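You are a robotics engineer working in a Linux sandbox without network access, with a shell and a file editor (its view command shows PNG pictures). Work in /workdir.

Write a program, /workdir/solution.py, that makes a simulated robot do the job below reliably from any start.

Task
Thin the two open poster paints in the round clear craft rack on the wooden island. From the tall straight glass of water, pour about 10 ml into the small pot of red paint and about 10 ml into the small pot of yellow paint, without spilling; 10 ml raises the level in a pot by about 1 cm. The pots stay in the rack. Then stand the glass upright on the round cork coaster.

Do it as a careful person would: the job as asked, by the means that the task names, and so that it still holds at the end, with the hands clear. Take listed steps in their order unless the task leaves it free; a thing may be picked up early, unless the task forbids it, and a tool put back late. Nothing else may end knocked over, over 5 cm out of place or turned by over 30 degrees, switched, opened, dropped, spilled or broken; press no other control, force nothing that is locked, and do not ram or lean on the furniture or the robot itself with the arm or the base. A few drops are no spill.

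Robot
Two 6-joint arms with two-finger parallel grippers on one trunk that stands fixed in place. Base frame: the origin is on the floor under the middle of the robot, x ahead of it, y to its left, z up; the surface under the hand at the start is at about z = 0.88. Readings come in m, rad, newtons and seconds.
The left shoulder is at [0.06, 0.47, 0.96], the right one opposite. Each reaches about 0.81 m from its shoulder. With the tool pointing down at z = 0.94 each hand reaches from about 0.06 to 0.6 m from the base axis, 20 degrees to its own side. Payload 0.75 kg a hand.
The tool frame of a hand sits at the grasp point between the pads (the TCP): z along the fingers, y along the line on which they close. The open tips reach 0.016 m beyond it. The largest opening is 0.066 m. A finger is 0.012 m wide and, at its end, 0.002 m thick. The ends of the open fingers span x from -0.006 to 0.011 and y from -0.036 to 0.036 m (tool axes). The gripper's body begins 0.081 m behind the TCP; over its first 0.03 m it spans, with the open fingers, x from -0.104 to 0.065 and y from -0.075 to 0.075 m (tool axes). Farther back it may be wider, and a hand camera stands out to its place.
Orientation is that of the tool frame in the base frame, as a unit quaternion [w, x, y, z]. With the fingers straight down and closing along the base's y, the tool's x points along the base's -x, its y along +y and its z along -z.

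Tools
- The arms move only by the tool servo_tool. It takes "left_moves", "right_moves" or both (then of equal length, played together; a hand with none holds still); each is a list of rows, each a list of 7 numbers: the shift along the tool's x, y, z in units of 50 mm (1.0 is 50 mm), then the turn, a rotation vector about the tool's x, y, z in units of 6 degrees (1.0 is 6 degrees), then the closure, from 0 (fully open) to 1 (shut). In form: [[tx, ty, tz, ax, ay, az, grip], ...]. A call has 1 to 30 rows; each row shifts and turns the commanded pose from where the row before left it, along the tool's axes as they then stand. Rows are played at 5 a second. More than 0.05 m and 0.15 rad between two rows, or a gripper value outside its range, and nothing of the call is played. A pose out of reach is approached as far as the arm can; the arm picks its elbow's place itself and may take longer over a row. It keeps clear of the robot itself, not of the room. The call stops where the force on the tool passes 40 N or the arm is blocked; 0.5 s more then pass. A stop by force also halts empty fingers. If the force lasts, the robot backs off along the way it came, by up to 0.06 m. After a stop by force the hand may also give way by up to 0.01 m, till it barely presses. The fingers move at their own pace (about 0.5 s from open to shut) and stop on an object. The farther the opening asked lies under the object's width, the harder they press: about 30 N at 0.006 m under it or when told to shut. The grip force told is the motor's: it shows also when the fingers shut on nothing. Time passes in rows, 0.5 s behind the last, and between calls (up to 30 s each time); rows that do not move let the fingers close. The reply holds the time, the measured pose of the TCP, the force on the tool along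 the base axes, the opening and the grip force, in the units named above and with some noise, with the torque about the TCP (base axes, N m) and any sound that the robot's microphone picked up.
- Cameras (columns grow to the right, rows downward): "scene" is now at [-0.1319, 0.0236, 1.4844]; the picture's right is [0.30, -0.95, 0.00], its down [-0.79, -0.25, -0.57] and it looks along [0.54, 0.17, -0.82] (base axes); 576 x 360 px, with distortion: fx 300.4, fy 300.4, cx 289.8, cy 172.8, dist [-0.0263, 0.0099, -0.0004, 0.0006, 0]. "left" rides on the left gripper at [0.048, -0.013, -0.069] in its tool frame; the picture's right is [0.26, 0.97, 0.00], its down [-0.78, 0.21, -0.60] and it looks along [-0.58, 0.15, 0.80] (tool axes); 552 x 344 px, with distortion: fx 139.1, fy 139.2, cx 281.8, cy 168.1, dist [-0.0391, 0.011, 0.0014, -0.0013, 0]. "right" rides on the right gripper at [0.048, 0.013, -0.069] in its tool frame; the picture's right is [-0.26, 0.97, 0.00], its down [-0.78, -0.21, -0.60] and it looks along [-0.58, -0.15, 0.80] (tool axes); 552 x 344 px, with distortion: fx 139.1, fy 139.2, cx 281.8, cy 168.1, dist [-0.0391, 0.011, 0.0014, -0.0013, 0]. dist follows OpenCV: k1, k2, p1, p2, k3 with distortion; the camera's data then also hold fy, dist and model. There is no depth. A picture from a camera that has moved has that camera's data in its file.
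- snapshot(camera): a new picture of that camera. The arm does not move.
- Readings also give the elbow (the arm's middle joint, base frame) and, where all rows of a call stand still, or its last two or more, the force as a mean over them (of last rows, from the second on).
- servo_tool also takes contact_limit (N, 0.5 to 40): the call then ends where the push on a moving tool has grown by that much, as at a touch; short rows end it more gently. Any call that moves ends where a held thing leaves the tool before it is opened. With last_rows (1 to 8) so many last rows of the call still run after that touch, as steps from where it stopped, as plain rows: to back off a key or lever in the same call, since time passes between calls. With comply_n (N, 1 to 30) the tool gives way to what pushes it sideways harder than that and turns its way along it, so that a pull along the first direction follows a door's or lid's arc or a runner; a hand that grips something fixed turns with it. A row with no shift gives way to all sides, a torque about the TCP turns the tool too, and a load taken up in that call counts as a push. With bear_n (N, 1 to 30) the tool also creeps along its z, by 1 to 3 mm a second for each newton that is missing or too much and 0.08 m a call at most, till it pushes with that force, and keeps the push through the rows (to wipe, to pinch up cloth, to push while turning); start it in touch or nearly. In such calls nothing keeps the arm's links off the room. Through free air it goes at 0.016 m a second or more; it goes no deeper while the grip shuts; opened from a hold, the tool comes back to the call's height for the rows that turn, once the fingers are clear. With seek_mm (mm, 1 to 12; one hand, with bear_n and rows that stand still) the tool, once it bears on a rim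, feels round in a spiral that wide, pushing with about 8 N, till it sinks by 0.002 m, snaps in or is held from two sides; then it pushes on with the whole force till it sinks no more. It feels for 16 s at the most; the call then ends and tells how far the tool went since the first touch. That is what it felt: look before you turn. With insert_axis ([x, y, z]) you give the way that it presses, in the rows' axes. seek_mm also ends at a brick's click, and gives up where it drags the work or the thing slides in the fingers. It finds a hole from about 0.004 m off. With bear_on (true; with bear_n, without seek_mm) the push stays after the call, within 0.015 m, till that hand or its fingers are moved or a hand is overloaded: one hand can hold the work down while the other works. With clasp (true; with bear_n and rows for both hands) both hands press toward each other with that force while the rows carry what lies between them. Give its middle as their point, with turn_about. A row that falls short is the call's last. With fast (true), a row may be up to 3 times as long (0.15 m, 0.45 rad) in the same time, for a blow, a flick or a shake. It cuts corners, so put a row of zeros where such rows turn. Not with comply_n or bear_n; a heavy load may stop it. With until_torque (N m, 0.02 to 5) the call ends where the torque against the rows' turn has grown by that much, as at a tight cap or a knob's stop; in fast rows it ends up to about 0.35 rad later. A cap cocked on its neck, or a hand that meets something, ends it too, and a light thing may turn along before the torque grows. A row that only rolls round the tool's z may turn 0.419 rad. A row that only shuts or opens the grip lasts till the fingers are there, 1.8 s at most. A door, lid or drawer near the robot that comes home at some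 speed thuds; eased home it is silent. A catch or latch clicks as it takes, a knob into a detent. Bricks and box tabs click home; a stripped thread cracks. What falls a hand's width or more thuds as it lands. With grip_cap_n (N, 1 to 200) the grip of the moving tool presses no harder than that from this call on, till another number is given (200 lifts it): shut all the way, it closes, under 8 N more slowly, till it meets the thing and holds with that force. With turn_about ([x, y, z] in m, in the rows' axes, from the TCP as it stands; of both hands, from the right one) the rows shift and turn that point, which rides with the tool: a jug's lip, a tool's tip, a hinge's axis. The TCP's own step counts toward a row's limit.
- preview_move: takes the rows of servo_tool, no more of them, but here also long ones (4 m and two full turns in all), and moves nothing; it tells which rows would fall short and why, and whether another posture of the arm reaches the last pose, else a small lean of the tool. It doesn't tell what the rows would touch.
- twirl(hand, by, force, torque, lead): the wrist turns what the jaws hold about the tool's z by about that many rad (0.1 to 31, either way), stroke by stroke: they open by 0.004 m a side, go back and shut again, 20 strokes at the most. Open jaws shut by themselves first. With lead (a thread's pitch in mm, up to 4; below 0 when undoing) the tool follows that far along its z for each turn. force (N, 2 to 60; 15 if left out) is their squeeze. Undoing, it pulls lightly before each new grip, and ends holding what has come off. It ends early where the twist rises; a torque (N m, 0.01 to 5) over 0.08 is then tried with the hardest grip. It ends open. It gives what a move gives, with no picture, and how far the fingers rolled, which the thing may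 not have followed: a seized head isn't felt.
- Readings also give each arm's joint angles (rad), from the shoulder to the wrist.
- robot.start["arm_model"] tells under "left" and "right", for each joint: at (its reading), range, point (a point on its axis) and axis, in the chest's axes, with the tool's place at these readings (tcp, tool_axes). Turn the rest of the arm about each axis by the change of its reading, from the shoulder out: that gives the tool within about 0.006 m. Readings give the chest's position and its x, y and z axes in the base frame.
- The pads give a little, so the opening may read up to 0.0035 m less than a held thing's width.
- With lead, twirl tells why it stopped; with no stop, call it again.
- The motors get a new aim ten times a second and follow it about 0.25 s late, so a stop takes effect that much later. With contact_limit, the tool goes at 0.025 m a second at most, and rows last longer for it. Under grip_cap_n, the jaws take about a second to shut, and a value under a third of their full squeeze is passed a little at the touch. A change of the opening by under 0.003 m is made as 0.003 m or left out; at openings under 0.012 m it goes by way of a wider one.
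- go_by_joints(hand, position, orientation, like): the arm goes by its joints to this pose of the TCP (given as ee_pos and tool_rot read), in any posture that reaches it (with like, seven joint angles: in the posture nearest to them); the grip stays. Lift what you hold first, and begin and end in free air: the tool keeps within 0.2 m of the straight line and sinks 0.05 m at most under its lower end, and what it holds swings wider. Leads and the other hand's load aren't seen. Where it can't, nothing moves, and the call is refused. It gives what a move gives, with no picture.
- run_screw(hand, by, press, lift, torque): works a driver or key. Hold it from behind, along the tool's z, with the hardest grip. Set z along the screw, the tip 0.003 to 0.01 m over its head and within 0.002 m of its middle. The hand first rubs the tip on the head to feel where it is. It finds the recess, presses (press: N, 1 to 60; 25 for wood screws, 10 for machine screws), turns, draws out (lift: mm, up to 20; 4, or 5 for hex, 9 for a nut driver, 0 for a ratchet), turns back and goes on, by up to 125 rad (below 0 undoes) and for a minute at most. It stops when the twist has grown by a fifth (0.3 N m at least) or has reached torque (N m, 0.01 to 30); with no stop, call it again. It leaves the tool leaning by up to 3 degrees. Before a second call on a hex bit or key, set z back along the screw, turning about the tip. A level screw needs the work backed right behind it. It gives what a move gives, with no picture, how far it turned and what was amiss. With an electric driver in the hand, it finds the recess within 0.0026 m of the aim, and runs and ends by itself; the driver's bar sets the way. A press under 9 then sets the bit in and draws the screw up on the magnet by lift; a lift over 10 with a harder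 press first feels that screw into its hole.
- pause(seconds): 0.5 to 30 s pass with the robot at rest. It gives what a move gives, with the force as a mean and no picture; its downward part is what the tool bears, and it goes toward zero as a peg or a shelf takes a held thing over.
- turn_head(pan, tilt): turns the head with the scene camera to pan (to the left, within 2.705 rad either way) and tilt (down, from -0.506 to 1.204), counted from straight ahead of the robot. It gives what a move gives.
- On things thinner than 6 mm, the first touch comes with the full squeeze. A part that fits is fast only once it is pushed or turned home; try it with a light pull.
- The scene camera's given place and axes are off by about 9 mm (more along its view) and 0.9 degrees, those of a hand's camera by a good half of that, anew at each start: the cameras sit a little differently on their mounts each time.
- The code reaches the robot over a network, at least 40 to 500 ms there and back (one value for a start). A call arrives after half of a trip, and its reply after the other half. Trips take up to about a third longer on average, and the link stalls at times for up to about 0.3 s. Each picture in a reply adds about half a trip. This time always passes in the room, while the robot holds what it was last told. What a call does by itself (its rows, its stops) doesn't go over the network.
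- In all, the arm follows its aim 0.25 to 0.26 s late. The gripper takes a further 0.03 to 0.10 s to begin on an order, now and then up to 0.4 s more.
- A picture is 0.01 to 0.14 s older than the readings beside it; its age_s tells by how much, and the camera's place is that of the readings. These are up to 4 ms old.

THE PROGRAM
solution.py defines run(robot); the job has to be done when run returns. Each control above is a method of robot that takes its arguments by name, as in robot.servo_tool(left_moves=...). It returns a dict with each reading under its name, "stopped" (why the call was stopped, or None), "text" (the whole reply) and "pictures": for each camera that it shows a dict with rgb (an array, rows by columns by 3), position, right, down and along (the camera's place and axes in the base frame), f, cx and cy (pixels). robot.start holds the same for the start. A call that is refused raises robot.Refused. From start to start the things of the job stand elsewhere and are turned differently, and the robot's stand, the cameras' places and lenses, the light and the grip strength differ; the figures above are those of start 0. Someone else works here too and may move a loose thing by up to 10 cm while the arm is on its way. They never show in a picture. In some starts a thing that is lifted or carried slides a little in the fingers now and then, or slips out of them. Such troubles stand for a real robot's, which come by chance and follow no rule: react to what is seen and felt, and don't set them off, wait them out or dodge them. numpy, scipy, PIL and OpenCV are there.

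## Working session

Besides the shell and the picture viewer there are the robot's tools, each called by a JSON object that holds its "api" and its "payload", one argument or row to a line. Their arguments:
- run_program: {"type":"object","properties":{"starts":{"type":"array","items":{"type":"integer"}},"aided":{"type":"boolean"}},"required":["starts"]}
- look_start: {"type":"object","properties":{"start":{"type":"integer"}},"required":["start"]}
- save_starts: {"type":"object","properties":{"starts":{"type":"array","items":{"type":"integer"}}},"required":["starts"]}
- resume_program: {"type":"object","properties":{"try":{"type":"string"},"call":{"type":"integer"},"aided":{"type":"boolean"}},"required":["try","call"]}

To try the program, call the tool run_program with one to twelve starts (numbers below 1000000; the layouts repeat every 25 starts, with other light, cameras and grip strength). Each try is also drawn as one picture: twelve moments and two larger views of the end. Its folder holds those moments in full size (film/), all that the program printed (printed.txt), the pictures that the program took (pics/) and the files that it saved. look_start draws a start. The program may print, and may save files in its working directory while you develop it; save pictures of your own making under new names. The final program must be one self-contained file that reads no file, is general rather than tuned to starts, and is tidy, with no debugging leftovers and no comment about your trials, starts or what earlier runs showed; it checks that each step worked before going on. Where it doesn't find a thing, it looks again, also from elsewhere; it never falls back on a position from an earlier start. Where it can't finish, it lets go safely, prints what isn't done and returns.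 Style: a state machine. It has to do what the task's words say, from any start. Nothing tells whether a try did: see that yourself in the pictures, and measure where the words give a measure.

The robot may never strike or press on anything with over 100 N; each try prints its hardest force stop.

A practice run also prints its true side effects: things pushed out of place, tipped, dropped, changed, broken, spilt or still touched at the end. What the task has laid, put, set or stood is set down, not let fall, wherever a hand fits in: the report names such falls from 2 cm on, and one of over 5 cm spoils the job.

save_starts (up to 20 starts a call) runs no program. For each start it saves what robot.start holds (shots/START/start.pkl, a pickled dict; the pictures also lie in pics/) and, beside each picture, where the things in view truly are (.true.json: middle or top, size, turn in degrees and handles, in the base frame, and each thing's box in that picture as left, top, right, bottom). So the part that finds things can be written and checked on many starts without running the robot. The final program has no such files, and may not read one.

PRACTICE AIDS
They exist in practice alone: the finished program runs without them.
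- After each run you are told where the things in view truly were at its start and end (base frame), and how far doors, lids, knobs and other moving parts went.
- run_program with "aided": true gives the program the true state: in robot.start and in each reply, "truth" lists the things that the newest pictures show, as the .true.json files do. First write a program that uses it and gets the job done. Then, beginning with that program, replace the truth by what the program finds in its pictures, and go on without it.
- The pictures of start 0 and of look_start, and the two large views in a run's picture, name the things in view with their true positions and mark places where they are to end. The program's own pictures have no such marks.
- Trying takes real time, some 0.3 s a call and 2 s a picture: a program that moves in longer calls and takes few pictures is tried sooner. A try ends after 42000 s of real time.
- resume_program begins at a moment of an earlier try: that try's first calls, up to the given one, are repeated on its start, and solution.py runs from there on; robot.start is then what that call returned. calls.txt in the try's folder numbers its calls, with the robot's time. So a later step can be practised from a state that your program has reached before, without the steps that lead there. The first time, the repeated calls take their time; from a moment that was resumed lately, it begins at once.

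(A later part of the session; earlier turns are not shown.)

```bash
cd /workdir; wc -l dev/src/*.py dev/*.txt; cat dev/src/10_base.py dev/src/20_kin.py
```

```text
  103 dev/src/10_base.py
   70 dev/src/20_kin.py
  192 dev/src/30_vision.py
  223 dev/src/32_close.py
  253 dev/src/40_plan.py
  128 dev/src/50_arm.py
  435 dev/src/60_job.py
    6 dev/pour_dry.txt
 1410 total
"""Thins the red and the yellow poster paint from the glass of water, then stands the glass on its coaster.

The glass is held just under its rim with the hand's camera above it. That camera then sees
the rim, the pot's mouth and the level in the pot in one picture, and the pour is steered by it.
Lengths are in metres and angles in radians unless a name or a comment says otherwise.
"""
from collections import namedtuple

import cv2
import numpy as np
from scipy.ndimage import map_coordinates
from scipy.optimize import least_squares
from scipy.spatial.transform import Rotation

DEG = np.pi / 180
UP = np.array([0.0, 0.0, 1.0])

# Sizes of the things of the job.
TABLE = 0.88
GLASS_RADIUS, GLASS_HEIGHT, RIM_RADIUS = 0.031, 0.15, 0.030
COASTER_RADIUS, COASTER_TOP = 0.05, TABLE + 0.006
POT_RADIUS, POT_SHOULDER, POT_NECK, POT_MOUTH, POT_BORE = 0.0205, 0.0043, 0.0138, 0.0153, 0.018
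POT_TOP = TABLE + 0.064
LID_TOP, LOOSE_LID_TOP, TALL_THINGS_TOP = TABLE + 0.077, TABLE + 0.014, TABLE + 0.32
TRUNK_FRONT, TRUNK_TOP = 0.15, TABLE + 0.015

# The rack, in its own axes with the origin on its pivot: a low front with the pots, a tall back.
RACK_RADIUS, RACK_FRONT_TOP, RACK_DIVIDER = 0.138, TABLE + 0.06, -0.038
RACK_WALL_TOP, RACK_CONTENTS_TOP = TABLE + 0.125, TABLE + 0.2
RACK_YELLOW = np.array([-0.077, -0.080, 0.0])
RACK_LIDS = np.array([[-0.101, -0.037, 0.0], [-0.108, 0.010, 0.0], [-0.060, -0.020, 0.0]])


class Trouble(Exception):
    """A step did not work."""


# ---------------------------------------------------------------- geometry

def norm(v):
    return np.linalg.norm(v, axis=-1)


def unit(v):
    v = np.asarray(v, float)
    return v / np.maximum(norm(v), 1e-12)[..., None]


def across(v, axis):
    """The part of v at right angles to a unit axis."""
    return v - (v * axis).sum(-1, keepdims=True) * axis


def angle_between(a, b):
    return np.arccos(np.clip((a * b).sum(-1), -1, 1))


def turn(vector):
    return Rotation.from_rotvec(vector).as_matrix()


def turn_vector(matrix):
    return Rotation.from_matrix(matrix).as_rotvec()


def turn_onto(a, b):
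    """The smallest turn that takes unit vector a to unit vector b."""
    return turn(unit(np.cross(a, b)) * angle_between(a, b))


def about(axis, angle):
    """Turns about a coordinate axis (0, 1 or 2), for any array of angles."""
    angle = np.asarray(angle, float)
    i, j = (axis + 1) % 3, (axis + 2) % 3
    m = np.zeros(angle.shape + (3, 3))
    m[..., axis, axis] = 1
    m[..., i, i] = m[..., j, j] = np.cos(angle)
    m[..., j, i] = np.sin(angle)
    m[..., i, j] = -np.sin(angle)
    return m


def heading(angle):
    return about(2, angle)[..., 0]


def at_height(point, z):
    return np.array([point[0], point[1], z])


def grid(*axes):
    """All combinations of the values on the axes, one a row."""
    return np.stack(np.meshgrid(*axes, indexing="ij"), -1).reshape(-1, len(axes))


def circle(centre, axis, radius, count):
    """Points on a circle, and the tangents there."""
    e1 = unit(np.cross(axis, [0.1, 1.0, 0.2]))
    e2 = np.cross(axis, e1)
    t = np.linspace(0, 2 * np.pi, count, endpoint=False)[:, None]
    return centre + radius * (np.cos(t) * e1 + np.sin(t) * e2), np.cos(t) * e2 - np.sin(t) * e1


# ---------------------------------------------------------------- kinematics

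SIDE = {"right": 1.0, "left": -1.0}
JOINT_LOW = np.array([-3.05, -1.81, 0.035, -3.05, -1.83, -3.05])
JOINT_HIGH = np.array([3.05, 1.22, 3.10, 3.05, 2.19, 3.05])
UPPER_ARM, ELBOW_BEND, FOREARM, HAND = 0.3058, 0.1958, 0.3, 0.1997
SPARE_REACH = 0.038  # A straighter elbow makes the joints' friction read as a large force.
MOST_OUTREACH = 0.685
PARKED = np.array([0.0, -0.2, 1.15, 0.0, 1.9, 0.0])


def shoulder(hand):
    return np.array([0.06, -0.47 * SIDE[hand], 0.96])


def forward(hand, q):
    """Place and axes of the tool, and places of the wrist and the elbow, for joint angles q."""
    side = SIDE[hand]
    q1, q2, q3, q4, q5, q6 = np.moveaxis(np.asarray(q, float), -1, 0)
    base = about(2, side * q1)
    elbow = shoulder(hand) + UPPER_ARM * (base @ about(1, q2 + ELBOW_BEND))[..., 2]
    forearm = base @ about(1, q2 + q3)
    wrist = elbow + FOREARM * forearm[..., 2]
    axes = forearm @ about(2, side * q4) @ about(1, q5) @ about(2, side * q6)
    return wrist + HAND * axes[..., 2], axes, wrist, elbow


def inverse(hand, place, axes, flip):
    """Joint angles for a tool pose with the wrist bent to the side `flip`, and the reach left over."""
    side = SIDE[hand]
    v = place - HAND * axes[..., 2] - shoulder(hand)
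    reach = norm(v)
    bend = np.arccos(np.clip((reach ** 2 - UPPER_ARM ** 2 - FOREARM ** 2) / (2 * UPPER_ARM * FOREARM), -1, 1))
    swing = np.arctan2(v[..., 1], v[..., 0])
    lead = np.arctan2(FOREARM * np.sin(bend), UPPER_ARM + FOREARM * np.cos(bend))
    q2 = np.arctan2(norm(v[..., :2]), v[..., 2]) - lead - ELBOW_BEND
    q3 = bend + ELBOW_BEND
    m = np.swapaxes(about(2, swing) @ about(1, q2 + q3), -1, -2) @ axes
    q4 = np.arctan2(flip * m[..., 1, 2], flip * m[..., 0, 2])
    q5 = flip * np.arccos(np.clip(m[..., 2, 2], -1, 1))
    q6 = np.arctan2(flip * m[..., 2, 1], -flip * m[..., 2, 0])
    return np.stack([side * swing, q2, q3, side * q4, q5, side * q6], -1), UPPER_ARM + FOREARM - reach


def outreach(q):
    """How far out from the shoulder the elbow and the tool are, which is what loads the shoulder."""
    q2, q3, q4, q5 = np.moveaxis(q, -1, 0)[1:5]
    elbow = UPPER_ARM * np.sin(q2 + ELBOW_BEND)
    hand = np.sin(q2 + q3) * np.cos(q5) + np.cos(q2 + q3) * np.sin(q5) * np.cos(q4)
    return elbow, elbow + FOREARM * np.sin(q2 + q3) + HAND * hand


def handy(q, spare):
    """Whether a posture leaves room for corrections: off the joint stops, the wrist bent, the elbow not straight."""
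    inside = ((q > JOINT_LOW + 0.15) & (q < JOINT_HIGH - 0.15)).all(-1)
    return inside & (np.abs(q[..., 4]) > 0.28) & (spare > SPARE_REACH) & (outreach(q)[1] < MOST_OUTREACH)


def drawn_in(hand, place, axes):
    """A tool place, moved level towards the shoulder as far as it takes to keep the elbow bent."""
    v = place - HAND * axes[..., 2] - shoulder(hand)
    allowed = np.sqrt(np.maximum((UPPER_ARM + FOREARM - SPARE_REACH - 0.001) ** 2 - v[..., 2] ** 2, 0))
    return place - unit(across(v, UP)) * np.maximum(norm(v[..., :2]) - allowed, 0)[..., None]


def side_grip_axes(azimuth, pitch):
    """Tool axes with the fingers towards an azimuth, pitched down, and the camera above them."""
    return about(2, azimuth) @ about(1, np.pi / 2 + pitch) @ about(2, np.pi)
```

```bash
cd /workdir; cat dev/src/60_job.py; cat dev/pour_dry.txt; cat dev/hook.py dev/build.py
```

```text
# ---------------------------------------------------------------- the job

HEAD_POSES = ((-0.05, 0.85), (-0.4, 0.75), (0.3, 0.9), (-0.15, 0.6), (-0.2, 1.1))
GLASS_SEEN, COASTER_SEEN, CORK_SEEN, OUTLINE_SEEN, POT_SEEN = 0.62, 0.35, 0.38, 0.43, 0.35
MOST_TROUBLES = 12


class Job:
    """The state machine. Each state is a method that returns the next state, or None at the end.

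    survey -> choose -> take -> choose -> aim -> pour -> choose -> ... -> set_on_coaster -> finish

    Where one arm does not reach both the glass and the next place, or the glass has slid in the
    fingers, stand_aside sets it on the table to be taken anew. Trouble in a state leads to recover.
    """

    def __init__(self, robot):
        self.robot = robot
        self.arms = {hand: Arm(robot, hand) for hand in SIDE}
        self.world, self.bare, self.home = None, [], None
        self.arm, self.hold, self.up = None, None, UP
        self.to_thin, self.pourers, self.gauges, self.missed = ["red", "yellow"], {}, {}, []
        self.way, self.mouth, self.pot_up = None, None, UP
        self.stale = self.doubtful = self.on_coaster = False
        self.troubles = 0

    def run(self):
        state = self.survey
        while state is not None:
            note("STATE", state.__name__)
            try:
                state = state()
            except (Trouble, self.robot.Refused) as trouble:
                print(f"{state.__name__}: {trouble}")
                note("TROUBLE", str(trouble))
                self.troubles += 1
                state = self.recover if self.troubles < MOST_TROUBLES else self.give_up

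    # ------------------------------------------------------------ states

    def survey(self):
        """With the arms out of the way, finds the rack, the glass and the coaster with the head's camera."""
        for arm in self.arms.values():
            if self.hold is not None and arm is self.arm:
                self.hold_aside()
            else:
                self.park(arm)
        world = None
        for pan, tilt in HEAD_POSES:
            self.robot.turn_head(pan=pan, tilt=tilt)
            view = View(self.robot.snapshot(camera="scene")["pictures"]["scene"])
            rack = None if world else find_rack(view)
            if rack:
                world, self.bare = World(*rack), bare_spots(view)
            if world and world.glass is None and self.hold is None:
                foot, score = find_glass(view, world.pivot)
                note("glass", foot, score)
                world.glass = foot if score > GLASS_SEEN else None
            if world and world.coaster is None:
                spot, score = find_coaster(view, world.pivot)
                note("coaster from head", spot, score)
                world.coaster = spot if score > COASTER_SEEN else None
            found = world and (world.glass is not None or self.hold is not None)
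            if found and world.coaster is not None:
                break
        if not found:
            raise Trouble("the rack or the standing glass was not found")
        if self.world is not None:
            world.shift(self.world.offset)
        self.world, self.stale = world, False
        return self.choose

    def choose(self):
        """Decides which arm does what next."""
        hand = self.pourer(self.to_thin[0]) if self.to_thin else "right"
        if self.hold is None:
            self.arm = self.arms[hand]
            if self.stance_score(hand, self.world.glass) < 0.014:
                self.arm = max(self.arms.values(), key=lambda arm: self.stance_score(arm.hand, self.world.glass))
            return self.take
        if self.arm.hand != hand or self.to_thin and not fit_to_pour(self.hold):
            return self.stand_aside
        return self.aim if self.to_thin else self.set_on_coaster

    def take(self):
        """Takes the glass under its rim and lifts it."""
        arm, world = self.arm, self.world
        rim, axis = self.sight_glass(self.taking_stance())
        stance = self.taking_stance()
        self.go(arm, stance.before)
        rim, axis = self.standing_glass(arm.look(), rim, axis, 0.03)
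        for distance, looks in ((0.045, 1), (0.03, 4), (0.018, 1), (0.0, 1)):
            for _ in range(looks):
                axes = turn_onto(UP, axis) @ standing_pose(USUAL_HOLD, world.glass, stance.azimuth)[1]
                place = stand_off(rim - axes @ USUAL_HOLD.rim, stance.azimuth, distance)
                arm.settle(place, axes, tries=1 if distance else 2, pace=0.2)
                rim, axis = self.standing_glass(arm.look(), rim, axis, 0.012)
                note("aside", (rim - GRIP_UNDER_RIM * axis - arm.place) @ arm.axes * 1e3)
                if abs((rim - GRIP_UNDER_RIM * axis - arm.place) @ arm.axes[:, 1]) < 0.0013:
                    break
        if norm(rim - arm.place - arm.axes @ USUAL_HOLD.rim) > 0.01:
            raise Trouble("the glass is not between the fingers")
        self.hold, self.on_coaster = Hold((rim - arm.place) @ arm.axes, axis @ arm.axes), False
        arm.set_grip(1.0)
        self.check_hold()
        self.up = arm.axes @ self.hold.axis
        world.shift((arm.place + arm.axes @ self.hold.rim - GLASS_HEIGHT * UP - world.glass) * UP)
        self.home, world.glass = world.glass - world.offset, None
        for rise in (0.025, LIFT - 0.025):
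            arm.glide(arm.place + rise * UP, arm.axes)
            self.check_hold()
        return self.choose

    def aim(self):
        """Brings the glass, tilted short of pouring, to the pot, correcting by the pot's picture on the way down."""
        arm, colour = self.arm, self.to_thin[0]
        way = self.pouring_way(colour)
        self.go(arm, way.hover)
        mouth, up = self.sight_pot(colour), UP
        if not fit_to_pour(self.hold):
            return self.choose
        self.world.shift(mouth - self.world.pots[colour])
        way = self.pouring_way(colour, near=way)
        for above in (0.06, 0.025, 0.008, 0.0, 0.0, 0.0, 0.0):
            hold = self.hold
            place, axes = pouring_pose(hold, mouth, way.azimuth, way.spin, way.height, up)
            arm.settle(raised(arm.hand, hold, place, axes, above), tilted(hold, axes, READY_TILT, up), 1 if above else 2)
            view = self.check_hold()
            if slid(hold, self.hold):
                raise Trouble("the glass slid in the fingers")
            if arm.borne:
                note("borne", way.height)
                way = way._replace(height=way.height + 0.008)
            mouth, axis, seen = fit_pot(view, colour, mouth, up, 0.015)
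            note("pot", colour, mouth * 1e3, axis[:2] / DEG, seen)
            if seen < POT_SEEN:
                raise Trouble(f"the {colour} pot was lost from sight")
            sideways = unit(np.cross(UP, mouth - view.place))
            up = unit(up + 0.4 * ((axis - up) @ sideways) * sideways)
            self.way, self.mouth, self.pot_up = way, mouth, up
            miss = self.lip_miss(mouth)
            note("miss", miss * 1e3)
            if above == 0 and norm(miss[:2]) < 0.002 and -0.002 < miss[2] < 0.004 and not arm.borne:
                break
        if norm(miss[:2]) > 0.004 or not -0.004 < miss[2] < 0.007 or arm.borne:
            raise Trouble(f"the lip could not be brought over the {colour} pot")
        return self.pour

POUR_STATE

    def stand_aside(self):
        """Stands the glass on bare table, where the arm that is needed next can take it."""
        arm, world = self.arm, self.world
        taker = self.pourer(self.to_thin[0]) if self.to_thin else "right"
        spots = np.vstack([self.home, self.bare]) + world.offset
        clear = (spots[:, 0] < world.pivot[0] + 0.03) & (spots[:, 1] < world.pivot[1])
        clear &= norm((spots - world.pivot)[:, :2]) > RACK_RADIUS + 0.065
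        if world.coaster is not None:
            clear &= norm((spots - world.coaster)[:, :2]) > COASTER_RADIUS + 0.06
        clear[0] = True
        spots = spots[clear]
        scores = [min(self.stance_score(arm.hand, spot, self.hold), self.stance_score(taker, spot))
                  - 0.01 * norm(spot - spots[0]) for spot in spots]
        foot = spots[np.argmax(scores)]
        note("relay", foot, max(scores), len(spots))
        if max(scores) < 0:
            raise Trouble("no bare place on the table can be reached")
        stance = self.setting_stance(foot)
        self.go(arm, stance.above)
        self.set_down(foot, stance)
        return self.choose if taker == arm.hand else self.survey

    def set_on_coaster(self):
        """Stands the glass on the middle of the coaster."""
        arm, world = self.arm, self.world
        if world.coaster is None:
            self.stale = True
            raise Trouble("the coaster was not found")
        stance = self.setting_stance(world.coaster)
        self.go(arm, stance.above)
        for reach, height in ((0.13, 0.06), (0.03, 0.03)):
            spot, score = find_coaster_below(self.past_glass(self.check_hold()), world.coaster, reach)
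            note("coaster", spot * 1e3, score)
            if score < CORK_SEEN:
                self.stale = True
                raise Trouble("the coaster is not under the glass")
            moved, world.coaster = norm(spot - world.coaster), spot
            if moved > 0.04:
                return self.set_on_coaster
            arm.settle(*self.upright_pose(spot + height * UP, stance.azimuth), tries=2)
        spot, score = find_coaster_below(self.set_down(world.coaster, stance), world.glass, 0.06)
        note("placed", (spot - world.glass) * 1e3, score)
        if score < CORK_SEEN or norm(spot - world.glass) > 0.02:
            raise Trouble("the glass does not stand on the coaster's middle")
        self.on_coaster = True
        return self.finish

    def recover(self):
        """Backs away from whatever went wrong and starts again from a fresh look."""
        arm = self.arm
        if self.hold is not None:
            self.rise()
            self.check_hold()
            return self.survey if self.stale else self.choose
        if arm is not None and arm.place[2] < TABLE + 0.19:
            arm.set_grip(0.0)
            arm.glide(arm.place - STAND_OFF * arm.axes[:, 2], arm.axes)
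        return self.survey

    def give_up(self):
        """Sets the glass down where it came from, if it is still held."""
        try:
            if self.hold is not None:
                self.rise()
                foot = self.home + self.world.offset
                stance = self.setting_stance(foot)
                self.go(self.arm, stance.above)
                self.set_down(foot, stance)
        except (Trouble, self.robot.Refused) as trouble:
            print(f"give_up: {trouble}")
        return self.finish

    def finish(self):
        """Takes the hands away and tells what is not done."""
        for arm in self.arms.values():
            try:
                if self.hold is None or arm is not self.arm:
                    self.park(arm)
            except (Trouble, self.robot.Refused) as trouble:
                print(f"finish: {trouble}")
        undone = [f"the {colour} paint has not got its 10 ml" for colour in self.missed + self.to_thin]
        undone += [] if self.on_coaster else ["the glass is not on the coaster"]
        print("Not done: " + "; ".join(undone) if undone else "Both paints are thinned and the glass is on the coaster.")

    # ------------------------------------------------------------ choices

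    def pourer(self, colour):
        """The hand that pours into a pot: the right one, which also reaches the coaster, unless the left does far better."""
        if colour not in self.pourers:
            scores = {hand: max((way.score for way in plan_pours(self.world, hand, USUAL_HOLD, colour)), default=-1)
                      for hand in SIDE}
            note("pourer", colour, scores)
            if max(scores.values()) == -1:
                self.stale = True
                raise Trouble(f"neither arm reaches the {colour} pot")
            left_holds = self.hold is not None and self.arm.hand == "left"
            self.pourers[colour] = "right" if scores["right"] + (0.002 if left_holds else 0.003) > scores["left"] else "left"
        return self.pourers[colour]

    def stance_score(self, hand, foot, hold=USUAL_HOLD):
        return max((way.score for way in plan_stances(self.world, hand, hold, foot)), default=-1)

    def taking_stance(self):
        """The stance for taking the glass that leaves the wrist wound the right way for the pours to come."""
        arm = self.arm
        pours = [plan_pours(self.world, arm.hand, USUAL_HOLD, colour) for colour in self.to_thin
                 if self.pourer(colour) == arm.hand]

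        def worth(stance):
            total = stance.score - 0.001 * effort(arm.q, stance.before)
            for ways in pours:
                total += max((way.score - 0.002 * effort(stance.above, way.hover) for way in ways[:40]
                              if same_winding(stance.above, way.hover)), default=-0.03)
            return total

        stances = plan_stances(self.world, arm.hand, USUAL_HOLD, self.world.glass)
        if not stances:
            raise Trouble("the glass cannot be reached")
        note("stance", max(stances, key=worth))
        return max(stances, key=worth)

    def setting_stance(self, foot):
        arm = self.arm
        stances = [way for way in plan_stances(self.world, arm.hand, self.hold, foot) if same_winding(arm.q, way.above)]
        if not stances:
            raise Trouble("the place for the glass cannot be reached")
        return max(stances, key=lambda way: way.score - 0.002 * effort(arm.q, way.above))

    def pouring_way(self, colour, near=None):
        arm = self.arm
        ways = [way for way in plan_pours(self.world, arm.hand, self.hold, colour) if same_winding(arm.q, way.hover)
                and (near is None or way.flip == near.flip and np.abs(way.hover - near.hover).max() < 0.5)]
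        if not ways and near is None:
            self.pourers[colour] = "left" if arm.hand == "right" else "right"
            raise Trouble(f"the {arm.hand} arm has no clear way to the {colour} pot")
        way = max(ways, key=lambda way: way.score - 0.001 * effort(arm.q, way.hover), default=near)
        note("way", way.azimuth / DEG, way.spin / DEG, way.height, way.flip, way.score * 1e3)
        return way

    # ------------------------------------------------------------ looking

    def sight_glass(self, stance):
        """Finds the glass anew from above with the hand's camera, and returns its rim and axis."""
        arm, world = self.arm, self.world
        looks = [inverse(arm.hand, world.glass + 0.26 * UP - back * heading(stance.azimuth),
                         side_grip_axes(stance.azimuth, pitch * DEG), stance.flip)
                 for back, pitch in ((0.13, 40), (0.11, 30), (0.09, 20), (0.07, 12))]
        looks = [q for q, spare in looks if spare > SPARE_REACH and same_winding(q, stance.before) and q[2] < 2.6
                 and ((q > JOINT_LOW + 0.1) & (q < JOINT_HIGH - 0.1)).all() and world.clearance(arm.hand, q) > 0.035]
        for look in looks[:2] or [stance.above]:
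            self.go(arm, look)
            view = arm.look()
            rim, axis, score = fit_standing_glass(view, world.glass + GLASS_HEIGHT * UP, UP, 0.06)
            note("sight", (rim - GLASS_HEIGHT * UP - world.glass) * 1e3, axis[:2] / DEG, score, water_shows(view, rim, axis))
            if score > OUTLINE_SEEN and water_shows(view, rim, axis):
                off = (rim - world.glass) * [1, 1, 0]
                self.doubtful = norm(off) > 0.028 and not self.doubtful
                if self.doubtful:
                    raise Trouble("the glass may have been moved")
                world.shift(off)
                return rim, axis
        raise Trouble("the hand's camera does not show the glass")

    def standing_glass(self, view, rim, axis, reach):
        """Rim and axis of the standing glass, measured anew."""
        rim, new_axis, score = fit_standing_glass(view, rim, axis, reach)
        note("rim", rim * 1e3, new_axis[:2] / DEG, score, water_shows(view, rim, new_axis))
        if score < OUTLINE_SEEN or angle_between(new_axis, UP) > 12 * DEG:
            raise Trouble("the glass does not stand where it was seen")
        self.world.glass = at_height(rim, self.world.glass[2])
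        return rim, unit(axis + new_axis)

    def check_hold(self):
        """Makes sure that the glass is in the fingers and measures how it sits there. Returns the picture."""
        arm = self.arm
        for _ in range(2):
            if not 0.05 < arm.gap < 0.064:
                self.hold = None
                raise Trouble("the glass is not in the fingers")
            view = arm.look()
            rim, axis, score = fit_held_glass(arm.in_tool(view), *self.hold)
            note("hold", rim * 1e3, axis / DEG, score)
            if score > OUTLINE_SEEN:
                seen, known = Hold(rim, axis), self.hold
                self.hold = seen if slid(known, seen) else Hold((rim + known.rim) / 2, unit(axis + known.axis))
                return view
        raise Trouble("the held glass was not made out")

    def past_glass(self, view):
        arm = self.arm
        return view.behind(glass_mask(view, arm.place + arm.axes @ self.hold.rim, arm.axes @ self.hold.axis))

    def sight_pot(self, colour):
        """The pot's mouth as the hand's camera finds it from high above."""
        arm, expected = self.arm, self.world.pots[colour]
        start, ahead = arm.place, unit(across(arm.axes[:, 2], UP))
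        for shift in (0 * UP, 0.02 * UP - 0.035 * ahead, 0.03 * np.cross(UP, ahead), -0.03 * np.cross(UP, ahead)):
            arm.settle(drawn_in(arm.hand, start + shift, arm.axes), arm.axes, tries=1)
            view = self.check_hold()
            for guess in (expected, at_height(find_pot(view, colour, expected, 0.08)[0], expected[2])):
                mouth, _, seen = fit_pot(view, colour, guess, UP, 0.045)
                note("sight pot", (mouth - expected) * 1e3, seen)
                if seen > POT_SEEN and norm(mouth - expected) < 0.07:
                    return mouth
        self.stale = True
        raise Trouble(f"the hand's camera does not show the {colour} pot")

    def lip_miss(self, mouth):
        """How far the lip would be from its planned place if the glass were now rolled to the tilt for pouring."""
        up = self.pot_up
        axes = tilted(self.hold, self.arm.axes, POUR_TILT, up)
        axis = axes @ self.hold.axis
        lip = self.arm.place + axes @ self.hold.rim - GLASS_RADIUS * unit(across(up, axis))
        return lip - (mouth + self.way.height * up - LIP_BACK * unit(across(axis, up)))

    # ------------------------------------------------------------ moving

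    def go(self, arm, goal):
        hold = self.hold if arm is self.arm else None
        route = plan_route(self.world, arm.hand, hold, arm.q, goal)
        note("route", arm.hand, arm.q, route)
        if route is None:
            raise Trouble(f"the {arm.hand} arm has no clear way")
        arm.travel(route, 1.0 if hold is None else 0.7)

    def park(self, arm):
        if arm.place[2] < TABLE + 0.24:
            arm.glide(drawn_in(arm.hand, at_height(arm.place, TABLE + 0.25), arm.axes), arm.axes, 0.7)
        if np.abs(arm.q - PARKED).max() > 0.15:
            if self.world is None:
                arm.travel([PARKED])
            else:
                self.go(arm, PARKED)

    def hold_aside(self):
        """Holds the glass up at the arm's own side, out of the head's view of the table."""
        arm = self.arm
        aside = [inverse(arm.hand, *standing_pose(self.hold, shoulder(arm.hand) + [0.36, 0, 0.1], azimuth), flip)[0]
                 for azimuth, flip in grid((-0.6, 0.6), (1, -1))]
        self.go(arm, min(aside, key=lambda q: effort(arm.q, q) + 10 * (not same_winding(arm.q, q))))

    def rise(self):
        """Rolls the held glass back from a pouring tilt and takes it up, clear of the rack."""
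        arm, hold = self.arm, self.hold
        if tilt_of(hold, arm.axes, self.pot_up) > READY_TILT + 2 * DEG:
            arm.roll(roll_for(hold, arm.axes, READY_TILT, self.pot_up))
        place, axes = arm.place, arm.axes
        height = TABLE + 0.21 + self.world.offset[2] - place[2]
        if height > 0.03:
            arm.glide(place + 0.03 * UP, axes)
            easier = tilted(hold, axes, HOVER_TILT) if tilt_of(hold, axes) > HOVER_TILT else axes
            arm.glide(raised(arm.hand, hold, place, easier, height), easier, 0.5)

    def upright_pose(self, foot, azimuth):
        """Tool pose for the glass upright on a spot, by the vertical that was measured when it was taken."""
        axes = turn_onto(UP, self.up) @ standing_pose(self.hold, foot, azimuth)[1]
        return foot + GLASS_HEIGHT * self.up - axes @ self.hold.rim, axes

    def set_down(self, foot, stance):
        """Lowers the glass until it is borne, lets go and backs away. Returns a picture of what lies round it."""
        arm = self.arm
        self.check_hold()
        arm.settle(*self.upright_pose(foot + 0.03 * UP, stance.azimuth), tries=2)
        place, axes = self.upright_pose(foot, stance.azimuth)
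        arm.glide(place + 0.018 * UP, axes, 0.15)
        stalled = 0
        while stalled < (1 if arm.borne else 3):
            height, (aim_place, aim_axes) = arm.place[2], forward(arm.hand, arm.aim)[:2]
            arm.play(np.array([arm.solve(aim_place - s * UP, aim_axes) for s in (0.002, 0.004, 0.006)]))
            note("lower", (arm.place - place) * 1e3, arm.borne)
            stalled = stalled + 1 if height - arm.place[2] < 0.002 else 0
            if arm.place[2] < place[2] - 0.04 or aim_place[2] < place[2] - 0.08:
                raise Trouble("the glass did not come to stand")
        rim, axis = arm.place + arm.axes @ self.hold.rim, arm.axes @ self.hold.axis
        arm.set_grip(0.0)
        self.hold, self.world.glass = None, at_height(rim, foot[2])
        arm.glide(stand_off(arm.place, stance.azimuth, STAND_OFF), arm.axes, 0.2)
        view = arm.look()
        rim, axis = self.standing_glass(view, rim, axis, 0.015)
        self.world.glass = rim - GLASS_HEIGHT * axis
        return view.behind(glass_mask(view, rim, axis))


def run(robot):
    Job(robot).run()
    def pour(self):
        self.arm.look()
        note("dry", self.to_thin[0], tilt_of(self.hold, self.arm.axes, self.pot_up) / DEG, self.pot_up[:2] / DEG)
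        self.to_thin.pop(0)
        self.rise()
        return self.choose


# ---- dev hook
import pickle, time, traceback
np.set_printoptions(precision=3, suppress=True, linewidth=220)
_LOG = []; _T0 = time.time(); _now = [0]
def note(*a):
    a = [round(float(x), 3) if isinstance(x, (float, np.floating)) else x for x in a]
    _LOG.append(("note", a))
    with open("say.txt", "a") as f: print("%6.1f %4.0f #%d" % (_now[0], time.time() - _T0, len(_LOG)), *a, file=f)
class _Proxy:
    def __init__(s, r): s._r = r; s.start = r.start; s.Refused = r.Refused; _LOG.append(("start", r.start))
    def __getattr__(s, n):
        def call(**k):
            rep = getattr(s._r, n)(**k); _now[0] = rep.get("t", _now[0]); _LOG.append((n, k, rep)); return rep
        return call
_look = Arm.look
def _look2(self):
    v = _look(self); _LOG.append(("view", self.hand, v.place, v.axes, self.q.copy())); return v
Arm.look = _look2
def run(robot):
    try: Job(_Proxy(robot)).run()
    except Exception:
        note(traceback.format_exc()); print(traceback.format_exc()[-400:])
    pickle.dump([e if e[0] != "note" else ("note", [x if not isinstance(x, tuple) else tuple(x) for x in e[1]]) for e in _LOG], open("log.pkl", "wb"))
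import sys,glob,re
mode=sys.argv[1]
s=''.join(open(f).read() for f in sorted(glob.glob('/workdir/dev/src/*.py')))
s=s.replace('POUR_STATE\n',open('/workdir/dev/pour_dry.txt' if mode=='dry' else '/workdir/dev/pour_wet.txt').read())
if mode=='final': s=re.sub(r'^ *note\(.*\n','',s,flags=re.M)
else: s+=open('/workdir/dev/hook.py').read()
for f in sys.argv[2:]: s+=open(f).read()
open('/workdir/solution.py','w').write(s); compile(s,'solution.py','exec'); print(s.count('\n'),'lines')
```

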